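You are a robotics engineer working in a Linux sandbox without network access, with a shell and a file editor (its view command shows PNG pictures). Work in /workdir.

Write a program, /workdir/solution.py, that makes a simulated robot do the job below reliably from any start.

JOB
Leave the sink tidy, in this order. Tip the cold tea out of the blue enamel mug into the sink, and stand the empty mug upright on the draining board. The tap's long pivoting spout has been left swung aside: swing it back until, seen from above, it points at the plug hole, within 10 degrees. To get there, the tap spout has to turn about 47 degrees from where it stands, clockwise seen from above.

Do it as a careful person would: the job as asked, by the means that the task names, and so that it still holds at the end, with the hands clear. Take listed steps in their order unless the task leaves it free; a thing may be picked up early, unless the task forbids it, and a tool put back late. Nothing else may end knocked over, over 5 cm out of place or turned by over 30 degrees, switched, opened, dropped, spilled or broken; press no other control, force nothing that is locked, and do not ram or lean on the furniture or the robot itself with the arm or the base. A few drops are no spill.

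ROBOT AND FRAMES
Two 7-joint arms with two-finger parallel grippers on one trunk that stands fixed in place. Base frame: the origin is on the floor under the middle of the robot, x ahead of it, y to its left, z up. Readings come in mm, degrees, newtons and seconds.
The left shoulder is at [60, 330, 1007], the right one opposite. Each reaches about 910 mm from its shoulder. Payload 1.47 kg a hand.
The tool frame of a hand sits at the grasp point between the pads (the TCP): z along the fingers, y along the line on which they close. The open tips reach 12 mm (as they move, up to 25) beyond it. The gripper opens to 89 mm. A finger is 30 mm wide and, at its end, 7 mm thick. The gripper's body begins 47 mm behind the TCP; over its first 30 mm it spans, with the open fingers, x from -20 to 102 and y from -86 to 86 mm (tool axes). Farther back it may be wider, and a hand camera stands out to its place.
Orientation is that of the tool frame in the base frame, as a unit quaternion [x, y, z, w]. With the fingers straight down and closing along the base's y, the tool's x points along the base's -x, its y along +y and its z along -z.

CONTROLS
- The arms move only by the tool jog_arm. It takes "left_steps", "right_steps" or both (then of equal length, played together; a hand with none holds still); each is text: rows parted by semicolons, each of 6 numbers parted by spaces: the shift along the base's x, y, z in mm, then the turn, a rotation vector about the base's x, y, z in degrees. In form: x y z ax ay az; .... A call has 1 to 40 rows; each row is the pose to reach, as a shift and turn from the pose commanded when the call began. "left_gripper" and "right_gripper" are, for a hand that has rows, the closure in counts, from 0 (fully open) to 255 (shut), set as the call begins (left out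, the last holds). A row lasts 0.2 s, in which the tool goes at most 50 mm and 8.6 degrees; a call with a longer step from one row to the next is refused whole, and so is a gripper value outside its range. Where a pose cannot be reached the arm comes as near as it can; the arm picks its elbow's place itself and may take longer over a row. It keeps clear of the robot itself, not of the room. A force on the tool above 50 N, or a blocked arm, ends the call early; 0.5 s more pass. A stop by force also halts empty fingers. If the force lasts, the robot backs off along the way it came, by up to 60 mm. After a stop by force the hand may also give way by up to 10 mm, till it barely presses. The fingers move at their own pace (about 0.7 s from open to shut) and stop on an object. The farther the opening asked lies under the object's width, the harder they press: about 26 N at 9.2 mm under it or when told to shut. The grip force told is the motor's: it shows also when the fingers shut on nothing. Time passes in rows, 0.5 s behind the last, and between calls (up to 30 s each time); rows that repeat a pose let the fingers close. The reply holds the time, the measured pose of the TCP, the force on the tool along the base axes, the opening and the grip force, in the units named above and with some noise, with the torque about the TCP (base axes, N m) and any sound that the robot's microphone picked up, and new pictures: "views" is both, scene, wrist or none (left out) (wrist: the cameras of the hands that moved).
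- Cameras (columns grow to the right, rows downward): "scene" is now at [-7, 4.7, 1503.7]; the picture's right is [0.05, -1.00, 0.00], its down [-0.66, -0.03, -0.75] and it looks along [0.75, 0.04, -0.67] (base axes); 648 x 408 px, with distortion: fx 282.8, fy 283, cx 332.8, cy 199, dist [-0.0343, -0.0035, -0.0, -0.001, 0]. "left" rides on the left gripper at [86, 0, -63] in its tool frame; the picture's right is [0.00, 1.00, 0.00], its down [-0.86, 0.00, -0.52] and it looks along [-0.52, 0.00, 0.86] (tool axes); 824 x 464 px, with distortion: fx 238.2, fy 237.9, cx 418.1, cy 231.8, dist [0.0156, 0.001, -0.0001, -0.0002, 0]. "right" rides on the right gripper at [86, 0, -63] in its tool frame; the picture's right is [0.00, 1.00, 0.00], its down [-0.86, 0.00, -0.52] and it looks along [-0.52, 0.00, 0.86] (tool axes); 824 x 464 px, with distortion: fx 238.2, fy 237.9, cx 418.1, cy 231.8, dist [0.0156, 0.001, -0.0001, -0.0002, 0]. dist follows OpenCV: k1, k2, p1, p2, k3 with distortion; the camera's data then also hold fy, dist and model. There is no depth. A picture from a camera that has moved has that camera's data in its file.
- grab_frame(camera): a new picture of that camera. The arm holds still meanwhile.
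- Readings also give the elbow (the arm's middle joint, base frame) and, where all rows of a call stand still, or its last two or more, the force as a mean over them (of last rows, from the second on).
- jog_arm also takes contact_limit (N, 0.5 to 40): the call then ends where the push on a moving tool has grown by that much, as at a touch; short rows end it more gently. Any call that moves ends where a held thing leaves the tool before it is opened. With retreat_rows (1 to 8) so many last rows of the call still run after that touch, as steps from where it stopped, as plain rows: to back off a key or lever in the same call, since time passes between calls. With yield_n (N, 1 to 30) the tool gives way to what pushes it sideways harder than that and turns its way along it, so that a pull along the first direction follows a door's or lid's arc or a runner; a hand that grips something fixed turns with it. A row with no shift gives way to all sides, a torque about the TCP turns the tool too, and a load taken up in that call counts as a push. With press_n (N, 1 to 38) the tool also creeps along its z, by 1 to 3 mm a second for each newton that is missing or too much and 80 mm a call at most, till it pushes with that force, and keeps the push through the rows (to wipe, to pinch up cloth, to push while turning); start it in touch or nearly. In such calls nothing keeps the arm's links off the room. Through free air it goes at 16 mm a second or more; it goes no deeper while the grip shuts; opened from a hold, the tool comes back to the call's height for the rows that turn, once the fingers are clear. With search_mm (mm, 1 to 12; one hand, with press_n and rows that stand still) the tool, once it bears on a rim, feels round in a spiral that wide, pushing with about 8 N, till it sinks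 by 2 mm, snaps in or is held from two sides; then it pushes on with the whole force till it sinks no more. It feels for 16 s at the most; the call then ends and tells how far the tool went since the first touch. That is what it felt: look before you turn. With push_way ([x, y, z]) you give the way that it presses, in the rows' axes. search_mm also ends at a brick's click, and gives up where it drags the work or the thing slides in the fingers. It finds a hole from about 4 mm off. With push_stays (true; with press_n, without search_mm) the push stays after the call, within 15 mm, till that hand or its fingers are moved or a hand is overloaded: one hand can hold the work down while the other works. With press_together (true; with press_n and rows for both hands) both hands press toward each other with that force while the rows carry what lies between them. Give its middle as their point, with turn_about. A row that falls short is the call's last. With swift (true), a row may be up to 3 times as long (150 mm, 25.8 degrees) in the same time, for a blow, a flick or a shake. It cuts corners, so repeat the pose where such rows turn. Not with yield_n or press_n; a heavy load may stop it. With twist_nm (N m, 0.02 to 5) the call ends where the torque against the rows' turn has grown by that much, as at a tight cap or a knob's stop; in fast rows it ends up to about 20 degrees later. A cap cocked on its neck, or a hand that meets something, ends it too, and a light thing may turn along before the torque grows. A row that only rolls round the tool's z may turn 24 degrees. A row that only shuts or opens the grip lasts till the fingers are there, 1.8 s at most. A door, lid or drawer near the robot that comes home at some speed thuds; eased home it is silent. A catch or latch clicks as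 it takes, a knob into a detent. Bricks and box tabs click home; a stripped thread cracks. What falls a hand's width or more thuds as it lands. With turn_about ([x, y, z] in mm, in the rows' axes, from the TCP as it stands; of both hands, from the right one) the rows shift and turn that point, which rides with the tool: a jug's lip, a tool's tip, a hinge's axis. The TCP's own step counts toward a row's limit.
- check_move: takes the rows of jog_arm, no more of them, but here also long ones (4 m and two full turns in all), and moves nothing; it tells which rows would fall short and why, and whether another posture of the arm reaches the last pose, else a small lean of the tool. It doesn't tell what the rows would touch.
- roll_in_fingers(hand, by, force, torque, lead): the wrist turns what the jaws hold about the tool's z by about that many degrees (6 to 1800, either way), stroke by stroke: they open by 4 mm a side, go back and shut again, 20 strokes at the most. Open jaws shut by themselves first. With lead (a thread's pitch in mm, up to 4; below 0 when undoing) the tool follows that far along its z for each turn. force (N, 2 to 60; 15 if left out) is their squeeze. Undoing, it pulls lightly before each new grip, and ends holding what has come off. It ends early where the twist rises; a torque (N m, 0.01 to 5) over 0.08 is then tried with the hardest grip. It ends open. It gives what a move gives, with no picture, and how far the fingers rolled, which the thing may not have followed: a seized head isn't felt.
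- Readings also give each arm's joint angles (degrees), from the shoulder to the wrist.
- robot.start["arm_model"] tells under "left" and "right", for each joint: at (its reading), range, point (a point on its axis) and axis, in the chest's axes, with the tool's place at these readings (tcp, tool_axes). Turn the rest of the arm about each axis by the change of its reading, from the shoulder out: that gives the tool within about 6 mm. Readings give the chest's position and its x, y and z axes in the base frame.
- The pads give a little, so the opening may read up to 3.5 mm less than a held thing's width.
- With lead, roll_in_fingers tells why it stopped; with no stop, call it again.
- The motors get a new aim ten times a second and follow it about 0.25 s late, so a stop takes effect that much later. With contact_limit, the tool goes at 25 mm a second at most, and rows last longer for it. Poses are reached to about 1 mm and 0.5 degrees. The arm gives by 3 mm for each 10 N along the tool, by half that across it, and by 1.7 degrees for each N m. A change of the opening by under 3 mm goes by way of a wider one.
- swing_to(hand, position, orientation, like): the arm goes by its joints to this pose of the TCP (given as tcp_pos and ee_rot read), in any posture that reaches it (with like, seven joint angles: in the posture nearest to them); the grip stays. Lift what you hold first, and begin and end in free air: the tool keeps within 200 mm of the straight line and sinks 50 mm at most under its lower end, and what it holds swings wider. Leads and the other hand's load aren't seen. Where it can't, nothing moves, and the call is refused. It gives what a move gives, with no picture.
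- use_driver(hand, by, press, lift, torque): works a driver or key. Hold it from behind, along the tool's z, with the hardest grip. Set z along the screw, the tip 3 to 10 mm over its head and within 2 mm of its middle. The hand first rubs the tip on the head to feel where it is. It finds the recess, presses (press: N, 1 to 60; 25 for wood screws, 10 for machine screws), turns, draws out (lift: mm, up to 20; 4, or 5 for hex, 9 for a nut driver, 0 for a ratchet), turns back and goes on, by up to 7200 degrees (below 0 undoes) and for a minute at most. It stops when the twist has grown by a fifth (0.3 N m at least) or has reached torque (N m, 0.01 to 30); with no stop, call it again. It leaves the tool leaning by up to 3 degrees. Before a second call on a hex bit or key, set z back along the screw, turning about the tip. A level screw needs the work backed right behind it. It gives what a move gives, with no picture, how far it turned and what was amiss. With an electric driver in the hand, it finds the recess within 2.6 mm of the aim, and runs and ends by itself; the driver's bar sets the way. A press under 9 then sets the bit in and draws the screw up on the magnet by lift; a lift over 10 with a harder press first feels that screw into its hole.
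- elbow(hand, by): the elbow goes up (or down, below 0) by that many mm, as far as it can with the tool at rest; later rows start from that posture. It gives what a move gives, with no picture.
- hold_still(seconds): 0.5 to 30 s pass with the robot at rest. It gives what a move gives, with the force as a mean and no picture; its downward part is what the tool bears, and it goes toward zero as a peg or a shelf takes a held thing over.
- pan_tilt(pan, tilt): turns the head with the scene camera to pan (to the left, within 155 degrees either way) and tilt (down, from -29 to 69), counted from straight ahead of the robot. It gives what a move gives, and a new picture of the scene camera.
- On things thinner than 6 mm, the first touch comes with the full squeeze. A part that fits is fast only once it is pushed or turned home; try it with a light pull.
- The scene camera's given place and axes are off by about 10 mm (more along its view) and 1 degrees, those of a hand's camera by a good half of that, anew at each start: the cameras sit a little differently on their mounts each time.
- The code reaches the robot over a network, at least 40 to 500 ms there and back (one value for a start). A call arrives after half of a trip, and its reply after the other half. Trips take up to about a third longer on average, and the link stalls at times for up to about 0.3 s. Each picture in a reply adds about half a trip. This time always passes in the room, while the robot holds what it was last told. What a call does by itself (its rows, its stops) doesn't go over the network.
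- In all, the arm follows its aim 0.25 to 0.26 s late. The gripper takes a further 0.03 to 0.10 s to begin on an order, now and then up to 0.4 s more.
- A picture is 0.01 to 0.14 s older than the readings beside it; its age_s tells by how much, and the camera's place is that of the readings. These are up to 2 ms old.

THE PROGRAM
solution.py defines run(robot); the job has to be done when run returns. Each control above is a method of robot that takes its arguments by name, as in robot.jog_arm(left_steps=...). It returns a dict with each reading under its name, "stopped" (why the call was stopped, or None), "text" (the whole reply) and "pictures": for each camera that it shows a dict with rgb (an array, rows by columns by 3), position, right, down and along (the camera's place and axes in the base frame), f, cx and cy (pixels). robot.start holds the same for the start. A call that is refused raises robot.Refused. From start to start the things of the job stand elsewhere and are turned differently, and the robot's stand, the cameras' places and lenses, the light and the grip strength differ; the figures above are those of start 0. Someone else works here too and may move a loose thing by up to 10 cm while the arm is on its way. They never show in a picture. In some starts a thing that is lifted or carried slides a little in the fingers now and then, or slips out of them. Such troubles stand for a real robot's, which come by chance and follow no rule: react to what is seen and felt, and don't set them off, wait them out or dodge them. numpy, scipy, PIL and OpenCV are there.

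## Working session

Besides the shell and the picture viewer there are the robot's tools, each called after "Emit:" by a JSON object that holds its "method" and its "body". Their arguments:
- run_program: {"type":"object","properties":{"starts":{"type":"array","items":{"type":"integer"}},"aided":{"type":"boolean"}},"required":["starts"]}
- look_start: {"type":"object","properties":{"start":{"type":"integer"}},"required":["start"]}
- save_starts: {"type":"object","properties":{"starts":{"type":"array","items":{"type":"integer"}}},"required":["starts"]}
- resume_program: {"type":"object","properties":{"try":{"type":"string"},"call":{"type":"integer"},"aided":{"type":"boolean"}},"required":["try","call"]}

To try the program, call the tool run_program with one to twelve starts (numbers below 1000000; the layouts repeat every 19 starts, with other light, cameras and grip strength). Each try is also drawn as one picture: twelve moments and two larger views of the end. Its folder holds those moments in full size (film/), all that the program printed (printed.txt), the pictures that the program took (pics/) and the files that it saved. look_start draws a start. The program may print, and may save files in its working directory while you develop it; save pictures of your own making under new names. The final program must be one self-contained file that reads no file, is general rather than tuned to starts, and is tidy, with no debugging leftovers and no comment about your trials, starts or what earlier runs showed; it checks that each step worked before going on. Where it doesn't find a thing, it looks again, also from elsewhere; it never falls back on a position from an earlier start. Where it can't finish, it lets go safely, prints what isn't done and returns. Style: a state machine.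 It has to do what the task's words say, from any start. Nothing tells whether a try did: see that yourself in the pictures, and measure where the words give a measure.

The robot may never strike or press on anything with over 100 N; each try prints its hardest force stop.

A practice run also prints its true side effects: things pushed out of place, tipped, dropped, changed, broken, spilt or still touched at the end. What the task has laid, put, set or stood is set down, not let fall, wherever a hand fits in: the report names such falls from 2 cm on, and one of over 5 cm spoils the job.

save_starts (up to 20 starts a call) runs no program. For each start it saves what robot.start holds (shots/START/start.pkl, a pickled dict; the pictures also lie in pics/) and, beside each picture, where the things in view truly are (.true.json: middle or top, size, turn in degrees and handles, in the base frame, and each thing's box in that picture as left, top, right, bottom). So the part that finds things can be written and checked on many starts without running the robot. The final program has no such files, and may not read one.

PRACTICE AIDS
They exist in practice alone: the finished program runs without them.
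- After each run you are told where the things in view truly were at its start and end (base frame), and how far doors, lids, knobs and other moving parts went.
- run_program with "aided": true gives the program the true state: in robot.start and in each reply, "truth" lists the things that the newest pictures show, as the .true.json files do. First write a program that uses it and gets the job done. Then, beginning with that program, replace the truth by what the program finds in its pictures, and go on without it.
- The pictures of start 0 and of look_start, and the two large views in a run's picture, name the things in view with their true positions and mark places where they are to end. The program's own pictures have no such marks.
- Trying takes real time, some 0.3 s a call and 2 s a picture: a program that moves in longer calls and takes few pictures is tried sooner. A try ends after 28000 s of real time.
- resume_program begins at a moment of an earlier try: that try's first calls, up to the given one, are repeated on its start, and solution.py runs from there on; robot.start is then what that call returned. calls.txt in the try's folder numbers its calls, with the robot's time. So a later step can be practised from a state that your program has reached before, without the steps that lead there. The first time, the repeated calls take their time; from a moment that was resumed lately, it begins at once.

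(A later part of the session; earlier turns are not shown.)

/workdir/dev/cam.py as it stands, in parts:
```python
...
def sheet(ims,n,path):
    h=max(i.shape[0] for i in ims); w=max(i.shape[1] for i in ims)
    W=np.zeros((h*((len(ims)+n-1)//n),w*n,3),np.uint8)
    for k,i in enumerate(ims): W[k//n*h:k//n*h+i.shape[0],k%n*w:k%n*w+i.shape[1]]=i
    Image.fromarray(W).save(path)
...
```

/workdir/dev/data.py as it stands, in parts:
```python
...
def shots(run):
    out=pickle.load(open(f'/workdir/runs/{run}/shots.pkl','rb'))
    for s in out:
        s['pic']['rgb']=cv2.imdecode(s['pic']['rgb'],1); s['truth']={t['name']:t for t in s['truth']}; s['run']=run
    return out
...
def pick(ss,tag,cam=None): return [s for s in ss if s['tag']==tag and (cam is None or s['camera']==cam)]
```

```bash
cd /workdir/dev; cat p2_see.py; cat t_f2.py
```

```text
# ------------------------------------------------------------------------ seeing
SINK_SEEN, SPOUT_SEEN, MUG_SEEN, RIM_SEEN = 0.55, 0.3, 0.5, 0.45      # least scores that count as a find
UPRIGHT, LYING, UPSIDE_DOWN = 0.0, 88.0, 180.0


def ramp(values, low, high):
    return np.clip((values - low) / (high - low), 0, 1)


def unit(vectors):
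    return vectors / (np.linalg.norm(vectors, axis=-1, keepdims=True) + 1e-9)


def stacked(positions, axes, angles):
    """Stack of poses from positions and turns about the named axes, each about the turned ones."""
    poses = np.tile(np.eye(4), (len(positions), 1, 1))
    poses[:, :3, :3] = Rotation.from_euler(axes, angles, degrees=True).as_matrix()
    poses[:, :3, 3] = positions
    return poses


def climb(score, guesses, spread, rounds=9, brood=250):
    """Random search that breeds from the best guesses in ever smaller steps: (guess, score)."""
    random = np.random.default_rng(0)
    guesses = np.array(guesses, float)
    values = np.concatenate([score(part) for part in np.array_split(guesses, len(guesses) // 2000 + 1)])
    for step in 0.75 ** np.arange(rounds):
        best = np.argsort(-values)[:12]
        young = guesses[random.choice(best, brood)] + step * random.normal(0, spread, (brood, len(spread)))
        guesses, values = np.r_[guesses[best], young], np.r_[values[best], score(young)]
    return guesses[values.argmax()], values.max()


class View:
    """A picture turned into maps of evidence that can be read at points in the room."""

    def __init__(self, picture):
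        self.picture = picture
        self.position = np.array(picture['position'])
        self.axes = np.array([picture['right'], picture['down'], picture['along']])
        logs = np.log(cv2.GaussianBlur(np.float32(picture['rgb']), (0, 0), 0.7) + 10)
        self.light = logs.mean(2)
        tint = logs - self.light[..., None]
        tint -= np.median(tint[np.abs(tint).max(2) <= np.quantile(np.abs(tint).max(2), 0.7)], 0)
        red, green, blue = cv2.split(tint)
        self.blue = ramp(blue - red, 0.3, 0.8) * ramp(blue - green, 0.05, 0.2)
        self.tea = ramp(red - green, 0.15, 0.35) * ramp(red - blue, 0.25, 0.5)
        self.wood = ramp(red - green, 0.08, 0.22) * ramp(red - blue, 0.2, 0.45)
        self.detail = ramp(np.abs(self.light - cv2.GaussianBlur(self.light, (0, 0), 2)), 0.02, 0.12)

    def project(self, points):
        x, y, z = np.moveaxis((points - self.position) @ self.axes.T, -1, 0)
        x, y = x / np.maximum(z, 1), y / np.maximum(z, 1)
        square = np.minimum(x * x + y * y, 5)
        k1, k2 = self.picture['dist'][:2]
        gain = 1 + square * (k1 + square * k2)
        return np.stack([self.picture['f'] * gain * x + self.picture['cx'],
                         self.picture['fy'] * gain * y + self.picture['cy']], -1)

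    @staticmethod
    def sample(layer, pixels, border=cv2.BORDER_CONSTANT):
        flat = np.float32(pixels).reshape(len(pixels), -1, 2)
        return cv2.remap(layer, flat, None, cv2.INTER_LINEAR, borderMode=border).reshape(pixels.shape[:-1])

    def read(self, layer, points):
        """The map's values at a stack of point lists."""
        return self.sample(layer, self.project(points))


def sink_parts(view, poses):
    """How well the tap's wooden block, the plug hole and the unit's front edge fit each pose."""
    (face, right, bottom), (back, left, top) = TAP_BLOCK
    inside, outside = [], []
    for gap in (3, 8, 16):
        for points, out in ((inside, -gap), (outside, gap)):
            points += grid([face], (right - out, left + out), np.linspace(bottom + 60, top - 5, 6))
            points += grid([back + out], np.linspace(right + 8, left - 8, 8), [top])
    block = view.read(view.wood, apply(poses, inside)).mean(1) - view.read(view.wood, apply(poses, outside)).mean(1)
    rings = [view.read(view.detail, apply(poses, np.concatenate([ring(PLUG_RADIUS * size, BASIN_Z) for size in sizes]))).mean(1)
             for sizes in ((0.7, 0.85, 1.0), (1.3, 1.45))]
    below, above = (view.read(view.light, apply(poses, grid([FRONT_X], np.linspace(-650, 300, 30), heights)))
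                    for heights in ((735, 750), (790, 805)))
    return block, rings[0] - rings[1], np.clip(below - above, 0, 0.8).mean(1)


def find_sink(view, known=None):
    """The sink's pose, looked for anywhere ahead or near a known pose; None if it isn't seen."""
    def poses(guesses):
        return stacked(np.c_[guesses[:, :2], np.zeros(len(guesses))], 'z', guesses[:, 2:])

    def score(guesses):
        block, plug, edge = sink_parts(view, poses(guesses))
        if known is None:
            return block + 0.5 * plug + edge
        return block + 0.5 * plug - 0.02 * (guesses[:, 2] - known.yaw) ** 2

    if known is None:
        guesses = grid(np.arange(400, 860, 15), np.arange(-150, 500, 15), (-10, -5, 0, 5, 10))
    else:
        guesses = np.r_[known.pose[:2, 3], known.yaw] + grid(np.arange(-45, 46, 5), np.arange(-45, 46, 5), [0])
    guess, _ = climb(score, guesses, (8, 8, 1.5))
    pose = poses(guess[None])
    return Sink(pose[0]) if sink_parts(view, pose)[0][0] > SINK_SEEN else None


def find_spout(view, sink):
    """Bearing of the spout from its pivot, by the streaks along its chrome tube; None if it isn't seen."""
    directions = sink.yaw + np.arange(105, 255, 0.5)
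    radii, offsets = np.arange(50.0, 150.0, 4), np.arange(-20.0, 21.0, 2)
    tube = np.array([(r, side, SPOUT_Z + SPOUT_SLOPE * r) for r, side in grid(radii, offsets)])
    poses = stacked(np.tile(sink.point(*PIVOT, 0), (len(directions), 1)), 'z', directions[:, None])
    light = view.read(view.light, apply(poses, tube)).reshape(len(directions), len(radii), len(offsets))
    across, along = np.abs(np.diff(light, axis=2))[:, 1:], np.abs(np.diff(light, axis=1))[:, :, 1:]
    streaks = ramp(across - along, 0, 0.2).mean(1)
    on_tube = np.abs(offsets[1:] - 1) < SPOUT_RADIUS + 2
    scores = streaks[:, on_tube].mean(1) - streaks[:, ~on_tube].mean(1)
    near = (np.abs(directions - directions[scores.argmax()]) < 8) * np.maximum(scores - scores.max() / 2, 0)
    return float(near @ directions / near.sum()) if scores.max() > SPOUT_SEEN else None


MUG_WALL = np.concatenate([ring(WALL_RADIUS, z, 14) for z in (9, 28, 47, 66)])
MUG_DISC = np.r_[ring(31, 0, 10), ring(14, 0, 4)]
HANDLE_TANGENTS = unit(HANDLE_LINE[2:] - HANDLE_LINE[:-2])


def rim_fit(view, poses):
    """How much of the rim shows as a step from the white inside to the dark bead, from 0 to 1."""
    rim = view.project(apply(poses, ring(WALL_RADIUS, MUG_HEIGHT, 36)))
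    outward = unit((np.roll(rim, 1, 1) - np.roll(rim, -1, 1))[..., ::-1] * (1, -1))
    outward *= np.sign(np.sum(outward * (rim - rim.mean(1, keepdims=True)), -1, keepdims=True))
    scale = view.picture['f'] / np.linalg.norm(poses[:, :3, 3] + MUG_HEIGHT * poses[:, :3, 2] - view.position, axis=1)
    steps = np.maximum(1.3 * scale, 1.1)[:, None, None, None] * np.arange(-4, 5)[:, None]
    profile = view.sample(view.light, rim[:, :, None] + steps * outward[:, :, None], cv2.BORDER_REPLICATE)
    drops = ramp(profile[..., :-2] - profile[..., 2:], 0.05, 0.5)
    return (drops * (0.3, 0.5, 0.75, 1.0, 0.75, 0.5, 0.3)).max(2).mean(1)


def mouth_share(view, layer, poses):
    return view.read(layer, apply(poses, MUG_DISC + (0, 0, MUG_HEIGHT))).mean(1)


def handle_fit(view, poses):
    """How well a thin blue band shows where each pose puts the handle."""
    points = apply(poses, HANDLE_LINE[1:-1])
    aside = 14 * unit(np.cross(points - view.position, HANDLE_TANGENTS @ np.swapaxes(poses[:, :3, :3], 1, 2)))
    middle, one, other = (view.read(view.blue, points + offset) for offset in (0, aside, -aside))
    return (middle - (one + other) / 2 + 0.1 * middle).mean(1)


def mug_fit(view, poses):
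    """How well the mug at each pose explains the picture: blue outside, rim, and tea or white within."""
    eye = ((view.position - poses[:, :3, 3])[:, None] @ poses[:, :3, :3])
    wall_facing = np.maximum(np.sum(unit(eye - MUG_WALL) * unit(MUG_WALL * (1, 1, 0)), -1), 0)
    foot_facing, mouth_facing = (np.maximum(sign * unit(eye[:, 0] - (0, 0, z))[:, 2], 0) for sign, z in ((-1, 0), (1, MUG_HEIGHT)))
    wall = np.pi * (wall_facing * (view.read(view.blue, apply(poses, MUG_WALL)) - 0.25)).mean(1)
    foot = 0.8 * foot_facing * (view.read(view.blue, apply(poses, MUG_DISC)).mean(1) - 0.25)
    mouth = mouth_facing * (0.4 * mouth_share(view, view.tea, poses) - mouth_share(view, view.blue, poses))
    return wall + foot + mouth + ramp(mouth_facing, 0.05, 0.45) * rim_fit(view, poses)


def find_mug(view, sink, on_board, attitudes):
    """The mug at rest in the basin or on the draining board: (pose, score), or (None, score)."""
    found = []
    for attitude in attitudes:
        height = (BOARD_Z if on_board else BASIN_Z) + (RIM_RADIUS if attitude == LYING else MUG_HEIGHT / 2)

        def poses(guesses):
            count = len(guesses)
            angles = np.c_[guesses[:, 2], np.full(count, attitude), np.zeros(count)]
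            return sink.pose @ stacked(np.c_[guesses[:, :2], np.full(count, height)], 'ZYZ', angles) @ shift(0, 0, -MUG_HEIGHT / 2)

        middle, half = (BOARD_MIDDLE, BOARD_HALF + 25) if on_board else (BASIN_MIDDLE, BASIN_HALF - 30)
        pitch, headings = (14, range(0, 360, 30)) if attitude == LYING else (5, [0])
        guesses = grid(*(np.arange(-reach, reach, pitch) + centre for centre, reach in zip(middle, half)), headings)
        guess, value = climb(lambda part: mug_fit(view, poses(part)), guesses, (0.6 * pitch, 0.6 * pitch, 12))
        rolled = poses(guess[None]) @ stacked(np.zeros((72, 3)), 'z', np.arange(0, 360, 5.0)[:, None])
        handle = handle_fit(view, rolled) - (apply(rolled, HANDLE_LINE)[..., 2].min(1) < height - 45)
        found.append((value + 0.3 * handle.max(), rolled[handle.argmax()]))
    value, pose = max(found, key=lambda item: item[0])
    return (pose if value > MUG_SEEN else None), value


def find_held_mug(view, tool, load):
    """The mug's pose in the tool frame, looked for around the last one; None if its rim isn't seen."""
    def loads(guesses):
        return stacked(guesses[:, :3], 'XYZ', guesses[:, 3:]) @ load

    def score(guesses):
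        return mug_fit(view, tool @ loads(guesses)) - 0.006 * np.sum((guesses / spread) ** 2, 1)

    spread = np.array([6, 3, 14, 2.5, 12, 3])
    guess, _ = climb(score, np.random.default_rng(0).normal(0, spread, (4000, 6)), spread / 2.5, rounds=10, brood=400)
    seen = loads(guess[None])
    return seen[0] if rim_fit(view, tool @ seen)[0] > RIM_SEEN else None


from t_see import *; from cam import sheet
def tool(r,h):
    p=shift(*r[h+'_tcp_pos']); p[:3,:3]=Rotation.from_quat(r[h+'_ee_rot']).as_matrix(); return p
sets=[]
for s in range(19):
    st=pickle.load(open(f'../shots/{s}/start.pkl','rb'))
    for h in('left','right'): sets.append((View(st['pictures'][h]),tool(st,h)))
for r in RUNS:
    ss=shots(r)
    for h in('left','right'): s=pick(ss,'survey',h)[0]; sets.append((View(s['pic']),s['tool']))
def edges(p):
    x,yo,yo2,zt,yi,xf,zp=p
    return np.array([[(x,yo2,-26),(x,yo,zt-3)],[(x,yo-1,zt),(x,yi+2,zt)],[(x-4,yi,zp),(-xf+3,yi,zp)],[(-xf,yi,zp-4),(-xf,yi,-24)]],float)
def fit(view,tool,E,offs):
    ends=np.r_[E,E*(1,-1,1)]; pts=ends[:,:1]+np.linspace(0,1,10)[:,None]*(ends[:,1:]-ends[:,:1])
    px=view.project(apply(tool,pts)-(offs@view.axes)[:,None,None])
    n=1.5*unit((px[:,:,-1:]-px[:,:,:1])[...,::-1]*(1,-1))
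    d=np.abs(view.sample(view.light,px+n,cv2.BORDER_REPLICATE)-view.sample(view.light,px-n,cv2.BORDER_REPLICATE))
    return np.sqrt(ramp(d,0.02,0.5)).mean(2)@np.tile([1.5,.5,1,1.5],2)/9
def cal(v,t,E,g=None):
    if g is None: return climb(lambda o:fit(v,t,E,o),grid(*[np.arange(-15,16,1.5)]*3),(1,1,1))
    return climb(lambda o:fit(v,t,E,o),[g]*12,(.6,.6,.6),rounds=4,brood=60)
p=np.array([15,51.5,53,12,44.4,15,12.])
res=[cal(v,t,edges(p)) for v,t in sets]; O=np.array([r[0] for r in res]); sc=np.array([r[1] for r in res])
print(O.mean(0),O.std(0),np.sort(sc*100))
for it in range(5):
    O=O-O.mean(0)*0.5
    f=lambda p:-np.mean([fit(v,t,edges(p),o[None])[0] for (v,t),o in zip(sets,O)])
    p=minimize(f,p,method='Powell',options=dict(xtol=.05,ftol=1e-3,maxfev=200,direc=np.eye(7)*.5)).x
    res=[cal(v,t,edges(p),o if it%2==0 else None) for (v,t),o in zip(sets,O)]; O=np.array([r[0] for r in res]); sc=np.array([r[1] for r in res])
    print(p,O.mean(0),O.std(0),sc.mean())
print(np.sort(sc*100)); print(edges(p))
for k,r in enumerate(RUNS):
    s=int(r.split('start')[1])
    if s<19: print(r,O[2*s],O[38+2*k],O[2*s+1],O[39+2*k])
ims=[]
for k in list(np.argsort(sc)[:4])+[0,45]:
    v,t=sets[k]; z=2; im=np.uint8(255*(cv2.resize(v.picture['rgb'],None,fx=z,fy=z)/255.)**.6); E=edges(p)
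    for e in np.r_[E,E*(1,-1,1)]: cv2.polylines(im,[np.int32((v.project(apply(t,e)-O[k]@v.axes)*z+.5)*8)],False,(0,255,0),1,cv2.LINE_AA,3)
    ims.append(im[520:,380:1280])
sheet(ims,2,'/tmp/s.png')
```

```bash
cd /workdir/dev; cat p3_plan.py; cat proto_head.py; cat e2.py
```

```text
# ------------------------------------------------------------------------ planning
PINCH_RADIUS = 36.0
FIRM_TILT = 30.0                  # a pinch that slants more is only good for a short, low move
HOVER, LIFT = 100.0, 25.0
POUR_TILT = 115.0
AMPLE, FAIR, SCANT = 30.0, 18.0, 4.0      # margins: more is no better; good enough; the least that will do

Plan = collections.namedtuple('Plan', 'side path margin joints')


def ranked(side, paths, costs, margins, joints):
    """The paths that will do, as (worth, plan), the best trade of margin against cost first."""
    options = [(min(margin, AMPLE) - cost, Plan(side, list(path), margin, end))
               for path, cost, margin, end in zip(paths, costs, margins, joints) if margin >= SCANT]
    return sorted(options, key=lambda option: -option[0])


def best_of(options):
    return max(options, key=lambda option: option[0])[1] if options else None


def facing(tool):
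    """Bearing of the hand's camera side."""
    return bearing(np.cross(tool[:3, 1], [0, 0, -1]))


def slant(load):
    """Angle between the fingers and the axis of the held mug."""
    return 180 - lean(load)


def pinch(azimuth, sense, tilt):
    """Tool pose in the mug's frame with one finger inside the rim and one outside."""
    depth = np.interp(abs(tilt), (FIRM_TILT, 60), (20, 4))
    return turn('z', azimuth) @ hand_pose((PINCH_RADIUS, 0, MUG_HEIGHT - depth), 90 * sense, tilt)


def standing(load, point, heading):
    """Tool pose at which the held mug stands upright at the point, the hand facing the heading."""
    tool = np.linalg.inv(load)
    return shift(*point) @ turn('z', heading - facing(tool)) @ tool


def plan_carry(arm, joints, sink, load, to_board):
    """Path that stands the held mug on the draining board, or else in the open part of the basin."""
    here = arm.forward(joints[None])[0][0]
    if to_board:
        spots = [(np.r_[BOARD_MIDDLE + offset, BOARD_Z], 0.12 * np.hypot(*offset)) for offset in grid((0, -35, -70), (0, 35, 70))]
        veers, floor = (-30, -15, 0, 15, 30), EDGE_Z
    else:
        spots = [(np.r_[x, y, BASIN_Z], 0) for x, y in grid((-70, 0, 60), (-120, 110))]
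        veers, floor = range(-180, 180, 30), BASIN_Z if sink.inside_basin(here[:3, 3]) > 0 else EDGE_Z
    paths, costs = [], []
    for (spot, cost), veer, height, front in grid(spots, veers, (35, 70), (0, 70)):
        point = sink.point(*spot)
        stand = standing(load, point, bearing(point - arm.shoulder) + veer)
        start = raised(here, max(floor + height - apply(here @ load, MUG_OUTLINE)[:, 2].min(), 0))
        end = raised(stand, floor + height - point[2])
        middle = shift(*(-front * sink.pose[:3, 0])) @ between(start, end, 0.5)
        paths.append([start, middle, end, raised(stand, LIFT)])
        costs.append(cost + 0.02 * (abs(veer) + height + front))
    return best_of(ranked(arm.side, paths, costs, *arm.rate(joints, paths, sink, load)))


def plan_pour(arm, joints, sink, load):
    """Path that brings the held mug over the open basin and tips it there, away from the fingers.

    Its second pose is the last at which the mug is upright.
    """
    here, tool = arm.forward(joints[None])[0][0], np.linalg.inv(load)
    away = bearing(-tool[:3, 3])
    ahead = np.sign(wrap(facing(tool) - away))
    paths, costs = [], []
    for skew, spot, height, veer, swivel in grid(
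            (0, 30, 60), ((-70, -20), (-70, 80), (0, 60)), (790, 830, 870), (-30, 0, 30), (0, 35, 70, 105)):
        lip = turn('z', away + ahead * skew) @ shift(RIM_RADIUS, 0, MUG_HEIGHT)
        point = sink.point(*spot, height)
        upright = moved_to(standing(load, point, bearing(point - arm.shoulder) + veer) @ load @ lip, point)
        tipping = [upright @ turn('z', -ahead * swivel * part) @ turn('y', POUR_TILT * part) @ np.linalg.inv(lip) @ tool
                   for part in np.linspace(0, 1, 9)]
        paths.append([raised(between(here, tipping[0], 0.5), 10)] + tipping)
        costs.append(0.06 * (height - 790) + 0.03 * (abs(veer) + swivel + skew))
    return best_of(ranked(arm.side, paths, costs, *arm.rate(joints, paths, sink, load)))


def ways_in(arm, joints, sink, mug):
    """Ranked paths to a pinch of the rim, each ending with its hover and its grasp pose."""
    paths, costs = [], []
    for azimuth, sense, tilt in grid(range(45, 316, 15), (1, -1), range(-60, 61, 10)):
        grasp = mug @ pinch(azimuth, sense, tilt)
        if lean(grasp) < 117 or (sink.distance(apply(grasp, HAND_BALLS[:, :3])) - HAND_BALLS[:, 3]).min() < SCANT:
            continue
        veer = abs(wrap(facing(grasp) - bearing(grasp[:3, 3] - arm.shoulder)))
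        if lean(mug) < 30 and (veer > 110 or tilt < 0):
            continue
        hover = grasp @ shift(0, 0, -HOVER)
        x, y, z = sink.local(hover[:3, 3])
        for spot in ((x, y), (-90, np.clip(y, -80, 200)), (-90, np.clip(y, 40, 200))):
            entry = moved_to(hover, sink.point(*spot, max(z + 30, 930)))
            paths.append([entry, moved_to(entry, sink.point(*spot, max(z, 850))), hover, grasp])
            costs.append(0.04 * veer + 0.12 * abs(abs(tilt) - 20) + 0.1 * max(0, abs(azimuth - 180) - 110))
    return ranked(arm.side, paths, costs, *arm.rate(joints, paths, sink)) if paths else []


def plan_grasp(arms, joints, sink, mug, full):
    """Path to the pinch from which the rest of the mug's journey has the best margin.

    Where no firm pinch serves, one is taken by which the mug can be stood in the open basin.
    """
    options = sorted((option for side, arm in arms.items() for option in ways_in(arm, joints[side], sink, mug)),
                     key=lambda option: -option[0])
    for direct in (True, False):
        weighed = []
        for _, plan in options:
            arm, grasp = arms[plan.side], plan.path[-1]
            load = np.linalg.inv(grasp) @ mug
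            if direct and (lean(mug) > 30 or slant(load) > FIRM_TILT + 1):
                continue
            if any(other.side == plan.side and np.linalg.norm(difference(other.path[-1], grasp)[1]) < 0.3 for _, other in weighed):
                continue
            margin, lifted = plan.margin, arm.rate(plan.joints, [[raised(grasp, LIFT)]], sink)[1][0]
            if direct and full:
                pour = plan_pour(arm, lifted, sink, load)
                margin = min(margin, pour.margin if pour else 0)
                lifted = arm.rate(pour.joints, [pour.path[:0:-1]], sink)[1][0] if pour else lifted
            carry = plan_carry(arm, lifted, sink, load, direct) if margin >= SCANT else None
            weighed.append((min(margin, carry.margin if carry else 0), plan))
            if weighed[-1][0] >= FAIR or len(weighed) == 6:
                break
        if weighed and max(margin for margin, _ in weighed) >= SCANT:
            return best_of(weighed)
    return None


def plan_swing(arms, joints, sink, goal):
    """Path that straddles the spout from above, takes it round to the goal bearing and rises again."""
    directions = sink.spout_bearing + np.linspace(0, wrap(goal - sink.spout_bearing), 9)
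    paths, costs = [], []
    for tilt, radius in grid((25, 35, 45), (110, 125)):
        arc = [raised(hand_pose(sink.spout_point(direction, radius), direction + 180, tilt), 6) for direction in directions]
        paths.append([raised(arc[0], 80)] + arc + [raised(arc[-1], 70)])
        costs.append(0.1 * abs(tilt - 35) + 0.1 * (125 - radius))
    return best_of([option for side, arm in arms.items()
                    for option in ranked(side, paths, costs, *arm.rate(joints[side], paths, sink, with_spout=False))])


# ------------------------------------------------------------------------ prototype
class Halt(Exception): pass
class Job:
    def __init__(s,robot):
        s.robot=robot; s.chunk=40; s.widths=[]; s.shots=[]; s.r=robot.start; s.arms={h:Arm(robot.start,h) for h in('left','right')}
    def pose(s,h):
        p=shift(*s.r[h+'_tcp_pos']); p[:3,:3]=Rotation.from_quat(s.r[h+'_ee_rot']).as_matrix(); return p
    def q(s,h): return np.radians(s.r[h+'_joint angles'])
    def log(s,tag,h):
        s.widths.append(s.r[h+'_gripper_width'])
        r=s.r; print('%.1f'%r['t'],tag,r[h+'_tcp_pos'],'F',r.get(h+'_mean force',r[h+'_contact_force']),r[h+'_ft_torque'],'w',r[h+'_gripper_width'],r[h+'_gripper_force'],r['stopped'],[v for k,v in r.items() if 'sound' in k or 'heard' in k])
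        
    def move(s,h,path,speed=160,spin=35,tag='move',grip=None,**kw):
        poses=[s.pose(h)]+list(path); T=[0]
        for a,b in zip(poses,poses[1:]):
            m,r=difference(a,b); T.append(T[-1]+max(np.linalg.norm(m)/speed,np.degrees(np.linalg.norm(r))/spin,1e-3))
        n=int(T[-1]/.2)+3; w=np.minimum(1,np.minimum(np.arange(1,n+1),np.arange(n,0,-1))/3); ts=np.cumsum(w)/w.sum()*T[-1]
        aims=[]
        for t in ts:
            i=min(np.searchsorted(T,t)-1,len(T)-2); aims.append(between(poses[i],poses[i+1],(t-T[i])/(T[i+1]-T[i])))
        while aims:
            base=s.pose(h); rows=[]
            while aims and len(rows)<s.chunk:
                m,r=difference(base,aims.pop(0)); rows.append(np.r_[m,np.degrees(r)])
                if np.linalg.norm(r)>2.6: break
            a={h+'_steps':'; '.join(' '.join('%.2f'%v for v in r) for r in rows)}
            if grip is not None: a[h+'_gripper']=grip
            s.r=s.robot.jog_arm(**a,**kw); s.log(tag,h)
            if s.r['stopped']: return False
        m,r=difference(s.pose(h),poses[-1])
        if np.linalg.norm(m)>6: print('SHORT',m,np.degrees(r))
        return True
    def grip(s,h,g):
        s.r=s.robot.jog_arm(**{h+'_steps':'0 0 0 0 0 0',h+'_gripper':g}); s.log('grip',h)
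    def hold(s,h,t):
        s.r=s.robot.hold_still(seconds=t); s.log('hold',h)
    def look(s,h,tag=''):
        r=s.robot.grab_frame(camera=h); s.save(tag,h,r); t={t['name']:t for t in r['truth']}; m=t.get('enamel mug',{}); print('   look',tag,m.get('centre'),m.get('yaw'),m.get('tilt'),m.get('handles')); return t
    def park(s,h):
        sg=1 if h=='left' else -1
        p=hand_pose((400,sg*440,1160),-sg*25,40)
        s.r=s.robot.swing_to(hand=h,position=p[:3,3].tolist(),orientation=Rotation.from_matrix(p[:3,:3]).as_quat().tolist(),like=[25,-59,-36,134,-13,62,-29]); s.log('park',h)

    def save(s,tag,h,r):
        import pickle
        p=dict(r['pictures'][h]); p['rgb']=cv2.imencode('.png',np.ascontiguousarray(p['rgb']))[1]
        s.shots.append(dict(tag=tag,camera=h,pic=p,truth=r['truth'],tool=None if h=='scene' else s.pose(h),width=s.r.get(h+'_gripper_width')))
        pickle.dump(s.shots,open('shots.pkl','wb'))

def run(robot):
    np.set_printoptions(precision=1,suppress=True,linewidth=200)
    j=Job(robot)
    try: go(j,robot)
    finally: print('SUMMARY',j.notes, 'widths',[w for w in j.widths if w<30 and not 16<w<19])
def go(j,robot):
    j.notes=[]; th={t['name']:t for t in robot.start['truth']}
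    c=th['steel sink']['centre']; sink=Sink(shift(c[0]-27,c[1]+174,0)); sink.spout_bearing=192.9
    j.park('right'); j.park('left')
    mugof=lambda m:shift(*m['centre'][:2],640)@turn('z',m['yaw'])@shift(-16,0,0)
    for c in ('scene','left','right'): th.update(j.look(c,'survey'))
    mug=mugof(th['enamel mug'])
    for k in range(4):
        g=plan_grasp(j.arms,{h:j.q(h) for h in j.arms},sink,mug,True); h=g.side; way=g.path; arm=j.arms[h]; load=np.linalg.inv(way[3])@mug
        j.notes.append((h,round(slant(load))))
        same=lambda t:np.linalg.norm(mugof(t['enamel mug'])[:3,3]-mug[:3,3])<4
        j.move(h,way[:1],grip=120); t=j.look(h,'entry')
        if same(t):
            j.move(h,way[1:3]); t=j.look(h,'hover')
            if same(t):
                j.move(h,[way[3]@shift(0,0,-55)],speed=60); t=j.look(h,'near')
                if same(t): break
                j.notes.append('MOVED at near')
            else: j.notes.append('MOVED at hover')
            j.move(h,way[:3][::-1])
        else: j.notes.append('MOVED at entry')
        mug=mugof(t['enamel mug']); j.park(h)
    j.move(h,way[3:],speed=25,contact_limit=6); t=j.look(h,'at')
    if not same(t): j.notes.append('MOVED at grasp'); return
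    j.grip(h,255); j.chunk=10
    def lost(): j.notes.append('LOST'); j.hold(h,1.5); j.look(h,'lost')
    def look(tag): j.notes.append((tag,j.look(h,tag)['enamel mug']['tilt']))
    j.move(h,[raised(way[3],25)],speed=40); j.hold(h,1.5); look('lifted')
    p=plan_pour(arm,j.q(h),sink,load).path
    if not j.move(h,p[:2],speed=80,spin=25): return lost()
    look('upright')
    if not j.move(h,p[2:],speed=80,spin=25,tag='pour'): return lost()
    j.hold(h,1.5); look('tipped')
    if not j.move(h,p[:0:-1][1:],speed=80,spin=30): return lost()
    j.hold(h,1.5); look('back')
    path=plan_carry(arm,j.q(h),sink,load,True).path
    if not j.move(h,path,speed=100): return lost()
    look('over'); j.chunk=40
    j.move(h,[raised(path[-1],-37)],speed=15,contact_limit=4)
    j.grip(h,120)
    j.move(h,[j.pose(h)@shift(0,0,-110)],speed=60); look('placed')
    j.move(h,[moved_to(j.pose(h),np.r_[420,j.pose(h)[1,3],1120])]); j.park(h)
    g=plan_swing(j.arms,{h:j.q(h) for h in j.arms},sink,146.4); h=g.side; path=g.path
    view=hand_pose(sink.point(10,-100,1070),0,45)
    j.move(h,[view],grip=100); j.look(h,'spoutview')
    j.move(h,path[:1]); j.look(h,'spoutabove')
    j.move(h,path[1:2],speed=25,contact_limit=6); j.grip(h,205)
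    j.move(h,path[2:-1],speed=40,spin=20)
    j.grip(h,100); j.move(h,path[-1:],speed=60); j.look(h,'spoutabove2'); j.move(h,[view]); j.look(h,'spoutview2')
    j.park(h)
    for c in ('scene','left','right'): j.look(c,'end')
```

```bash
cd /workdir/dev; cat data.py; cat t_see.py; cat sh.py; cat t_plan.py; cat t_ov.py
```

```text
import pickle,glob,cv2,numpy as np
def shots(run):
    out=pickle.load(open(f'/workdir/runs/{run}/shots.pkl','rb'))
    for s in out:
        s['pic']['rgb']=cv2.imdecode(s['pic']['rgb'],1); s['truth']={t['name']:t for t in s['truth']}; s['run']=run
    return out
RUNS=sorted(p.split('/')[-2] for p in glob.glob('/workdir/runs/00[89]*/shots.pkl'))
def pick(ss,tag,cam=None): return [s for s in ss if s['tag']==tag and (cam is None or s['camera']==cam)]
import sys,time
from data import *
exec(open('p1_geom.py').read()); exec(open('p2_see.py').read()); exec(open('p3_plan.py').read())
np.set_printoptions(precision=1,suppress=True,linewidth=200)
def tsink(ss):
    c=[s['truth']['steel sink']['centre'] for s in ss if 'steel sink' in s['truth']][0]; return Sink(shift(c[0]-27,c[1]+174,0))
def tmug(s):
    m=s['truth']['enamel mug']; return shift(*m['centre'][:2],m['centre'][2]-40)@turn('z',m['yaw'])@shift(-16,0,0)
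def draw(v,pose,img=None):
    img=v.picture['rgb'].copy() if img is None else img
    for pts,c,col in ((ring(43,80,48),True,(255,255,0)),(ring(38,0,48),True,(0,255,0)),(HANDLE_LINE,False,(255,0,255))):
        cv2.polylines(img,[np.int32(v.project(apply(pose,pts))*8)],c,col,1,cv2.LINE_AA,3)
    return img
if __name__=='__main__':
  for r in RUNS:
    ss=shots(r); S=tsink(ss); o=r
    t=time.time(); v=View(pick(ss,'survey','scene')[0]['pic']); s=find_sink(v)
    if s is None: print(r,'NONE'); continue
    o+=f' scene {s.pose[:2,3]-S.pose[:2,3]} {s.yaw:.1f} {np.ravel(sink_parts(v,s.pose[None]))*10} t{time.time()-t:.1f}'
    for tag in ('spoutview','spoutview2'):
        sh=pick(ss,tag)[0]; v=View(sh['pic']); s2=find_sink(v,s)
        if s2 is None: o+=' NONE'; continue
        b=find_spout(v,s2); tb=152.9+sh['truth']['tap spout']['now']
        o+=f' | {s2.point(*PIVOT,0)[:2]-S.point(*PIVOT,0)[:2]} {s2.yaw:.1f} {np.ravel(sink_parts(v,s2.pose[None]))[:2]*10} sp {b and round(b-tb,1)}'
    print(o)
import sys,glob,cv2,numpy as np
from cam import sheet
from PIL import Image
def show(paths,out,n=3,scale=0.6,crop=None,gain=1.2):
    ims=[]
    for p in paths:
        im=np.array(Image.open(p).convert('RGB'))
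        if crop: im=im[crop[1]:crop[3],crop[0]:crop[2]]
        im=(255*(im/255.)**(1/gain)).astype(np.uint8)
        im=cv2.resize(im,None,fx=scale,fy=scale,interpolation=cv2.INTER_AREA if scale<1 else cv2.INTER_CUBIC)
        cv2.putText(im,p.split('runs/')[-1].replace('/pics',''),(3,12),0,.4,(255,255,0)); ims.append(im)
    sheet(ims,n,out)
if __name__=='__main__':
    show(sys.argv[1:],'/tmp/s.png')
import sys,json,pickle,time
exec(open('p1_geom.py').read()); exec(open('p3_plan.py').read())
np.set_printoptions(precision=0,suppress=True,linewidth=200)
def truth(s):
    th={}
    for c in ['scene','left','right']:
        for t in json.load(open(f'../shots/{s}/pics/000_{c}.true.json'))['things']: th.setdefault(t['name'],t)
    c=th['steel sink']['centre']; sink=Sink(shift(c[0]-27,c[1]+174,0)); sink.spout_bearing=192.9
    m=th['enamel mug']; mug=shift(*m['centre'][:2],640)@turn('z',m['yaw'])@shift(-16,0,0)
    return sink,mug
PARK={'left':np.radians([9.5,-45.5,-20.5,126,-15.5,77.4,3]),'right':np.radians([9.8,-45.7,-20.7,126,-15.6,77.5,3])}
def whole(arms,sink,mug,tag,full=True):
    t0=time.time(); g=plan_grasp(arms,PARK,sink,mug,full); t1=time.time()
    if g is None: print(tag,'NO GRASP',sink.local(mug[:3,3]),round(bearing(mug[:3,0]))); return False
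    arm=arms[g.side]; load=np.linalg.inv(g.path[-1])@mug
    q=arm.rate(g.joints,[[raised(g.path[-1],25)]],sink)[1][0]
    out=f'{tag} {g.side} mug {sink.local(mug[:3,3])[:2]} tilt {slant(load):.0f} head {facing(g.path[-1]):.0f} m {g.margin:.0f} q {np.degrees(g.joints)}'
    if slant(load)>31 or lean(mug)>30:
        c=plan_carry(arm,q,sink,load,False); print(out,'RESTAND',c and round(c.margin),'t %.1f'%(t1-t0)); return True
    p=plan_pour(arm,q,sink,load)
    if p is None: print(out,'NO POUR'); return True
    out+=f' pour {p.margin:.0f}/{arm.rate(q,[p.path],sink,load)[0][0]:.0f} tcp {p.path[-1][:3,3]}'
    m3,q=arm.rate(p.joints,[p.path[:0:-1]],sink,load)
    c=plan_carry(arm,q[0],sink,load,True)
    if c is None: print(out,'NO PLACE'); return True
    m4,q=arm.rate(q[0],[c.path],sink,load)
    print(out,'back',m3,'place %.0f'%c.margin,m4,sink.local((c.path[-1]@load)[:3,3])[:2]-BOARD_MIDDLE,'t %.1f'%(t1-t0)); return True
if __name__=='__main__':
  for s in range(19):
    st=pickle.load(open(f'../shots/{s}/start.pkl','rb')); arms={h:Arm(st,h) for h in PARK}
    sink,mug=truth(s); whole(arms,sink,mug,s)
from t_see import *; from cam import sheet
def box(v,S,img,z=3):
    (a,b,c),(d,e,f)=TAP_BLOCK
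    for pts in ([[a,b,c],[a,e,c],[a,e,f],[a,b,f]],[[a,b,f],[a,e,f],[d,e,f],[d,b,f]],ring(43,640),[[-265,-650,800],[-265,300,800]]):
        cv2.polylines(img,[np.int32((v.project(apply(S.pose,pts))*z+(z-1)/2)*8)],True,(0,255,0),1,cv2.LINE_AA,3)
ims=[]
for r in ['008_start12','008_start2','009_start16','009_start24','009_start13']:
    ss=shots(r); S=tsink(ss)
    for tag,c,z in (('survey','scene',3),('spoutview',None,2)):
        v=View(pick(ss,tag,c)[0]['pic']); u=v.project(S.point(260,-138,900)).astype(int)*z
        for im in (v.picture['rgb'],np.uint8(np.dstack([v.wood]*3)*255)):
            im=cv2.resize(im,None,fx=z,fy=z,interpolation=cv2.INTER_CUBIC); box(v,S,im,z); y0=max(u[1]-170,0); ims.append(im[y0:y0+340,u[0]-200:u[0]+200])
        print(r,np.ravel(sink_parts(v,S.pose[None]))*10)
sheet(ims,4,'/tmp/s.png')
```

```bash
cd /workdir/dev; export OMP_NUM_THREADS=1; cat cam.py | head -60; cat > t_v.py <<'E'
from t_see import *; from cam import sheet
ss=shots('009_start13')
ims=[]
for tag,c in (('survey','scene'),('survey','left'),('survey','right'),('entry',None),('hover',None),('near',None),('lifted',None),('tipped',None),('back',None),('placed',None),('spoutview',None),('spoutabove',None)):
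    im=pick(ss,tag,c)[0]['pic']['rgb']; im=cv2.resize(im,(660,372),interpolation=cv2.INTER_AREA); cv2.putText(im,tag,(3,14),0,.5,(255,255,0)); ims.append(im)
sheet(ims,3,'/tmp/s.png')
E
python t_v.py
```

```text
import numpy as np, cv2, json
from PIL import Image
def load(path):
    d=json.load(open(path+'.json')); d={k:(np.array(v,float) if isinstance(v,list) else v) for k,v in d.items()}
    d['rgb']=np.array(Image.open(path+'.png').convert('RGB')); return d
def proj(p,X):
    X=np.asarray(X,float); R=np.array([p['right'],p['down'],p['along']]); c=(X-p['position'])@R.T
    z=np.maximum(c[...,2],1e-3); x=c[...,0]/z; y=c[...,1]/z; k1,k2,p1,p2,k3=p['dist']; r2=np.minimum(x*x+y*y,5)
    s=1+k1*r2+k2*r2*r2+k3*r2**3
    return np.stack([p['f']*(x*s+2*p1*x*y+p2*(r2+2*x*x))+p['cx'],p['fy']*(y*s+p1*(r2+2*y*y)+2*p2*x*y)+p['cy']],-1)
def ray(p,uv):
    K=np.array([[p['f'],0,p['cx']],[0,p['fy'],p['cy']],[0,0,1]])
    n=cv2.undistortPoints(np.array(uv,float).reshape(-1,1,2),K,np.array(p['dist'],float)).reshape(-1,2)
    d=np.c_[n,np.ones(len(n))]@np.array([p['right'],p['down'],p['along']]); return d/np.linalg.norm(d,axis=1,keepdims=True)
def onz(p,uv,z):
    d=ray(p,uv); return p['position']+d*((z-p['position'][2])/d[:,2])[:,None]
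def tri(obs):
    A=np.zeros((3,3));b=np.zeros(3)
    for p,uv in obs:
        d=ray(p,uv)[0]; M=np.eye(3)-np.outer(d,d); A+=M; b+=M@p['position']
    X=np.linalg.solve(A,b); return X,[np.round(proj(p,X)-uv,1) for p,uv in obs]
def ortho(p,z,x0,x1,y0,y1,res=1,grid=50,gain=1):
    xs=np.arange(x1,x0,-res); ys=np.arange(y1,y0,-res); Y,X=np.meshgrid(ys,xs)
    uv=proj(p,np.stack([X,Y,np.full(X.shape,z)],-1)).astype(np.float32)
    im=cv2.remap(p['rgb'],uv[...,0],uv[...,1],cv2.INTER_CUBIC)
    im=(255*(im/255.)**(1/gain)).astype(np.uint8)
    if grid:
        o=im.copy()
        for x in range(int(np.ceil(x0/grid))*grid,x1,grid):
            r=int((x1-x)/res); cv2.line(o,(0,r),(o.shape[1],r),(255,255,0),1); cv2.putText(im,str(x),(0,r-2),0,.35,(0,255,0))
        for y in range(int(np.ceil(y0/grid))*grid,y1,grid):
            c=int((y1-y)/res); cv2.line(o,(c,0),(c,o.shape[0]),(255,255,0),1); cv2.putText(im,str(y),(c+1,10),0,.35,(0,255,0))
        im=cv2.addWeighted(im,.75,o,.25,0)
    return im
def sheet(ims,n,path):
    h=max(i.shape[0] for i in ims); w=max(i.shape[1] for i in ims)
    W=np.zeros((h*((len(ims)+n-1)//n),w*n,3),np.uint8)
    for k,i in enumerate(ims): W[k//n*h:k//n*h+i.shape[0],k%n*w:k%n*w+i.shape[1]]=i
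    Image.fromarray(W).save(path)
def plane(p,o,a,b,a0,a1,b0,b1,res=0.5,grid=20,gain=1.3):
    As=np.arange(a0,a1,res); Bs=np.arange(b1,b0,-res); A,B=np.meshgrid(As,Bs)
    uv=proj(p,np.array(o)+A[...,None]*np.array(a)+B[...,None]*np.array(b)).astype(np.float32)
    im=cv2.remap(p['rgb'],uv[...,0],uv[...,1],cv2.INTER_CUBIC); im=(255*(im/255.)**(1/gain)).astype(np.uint8); q=im.copy()
    for x in range(int(np.ceil(a0/grid))*grid,a1,grid):
        c=int((x-a0)/res); cv2.line(q,(c,0),(c,q.shape[0]),(255,255,0),1); cv2.putText(im,str(x),(c+1,10),0,.35,(255,0,0))
    for y in range(int(np.ceil(b0/grid))*grid,b1,grid):
        r=int((b1-y)/res); cv2.line(q,(0,r),(q.shape[1],r),(255,255,0),1); cv2.putText(im,str(y),(0,r-2),0,.35,(255,0,0))
    return cv2.addWeighted(im,.75,q,.25,0)
```

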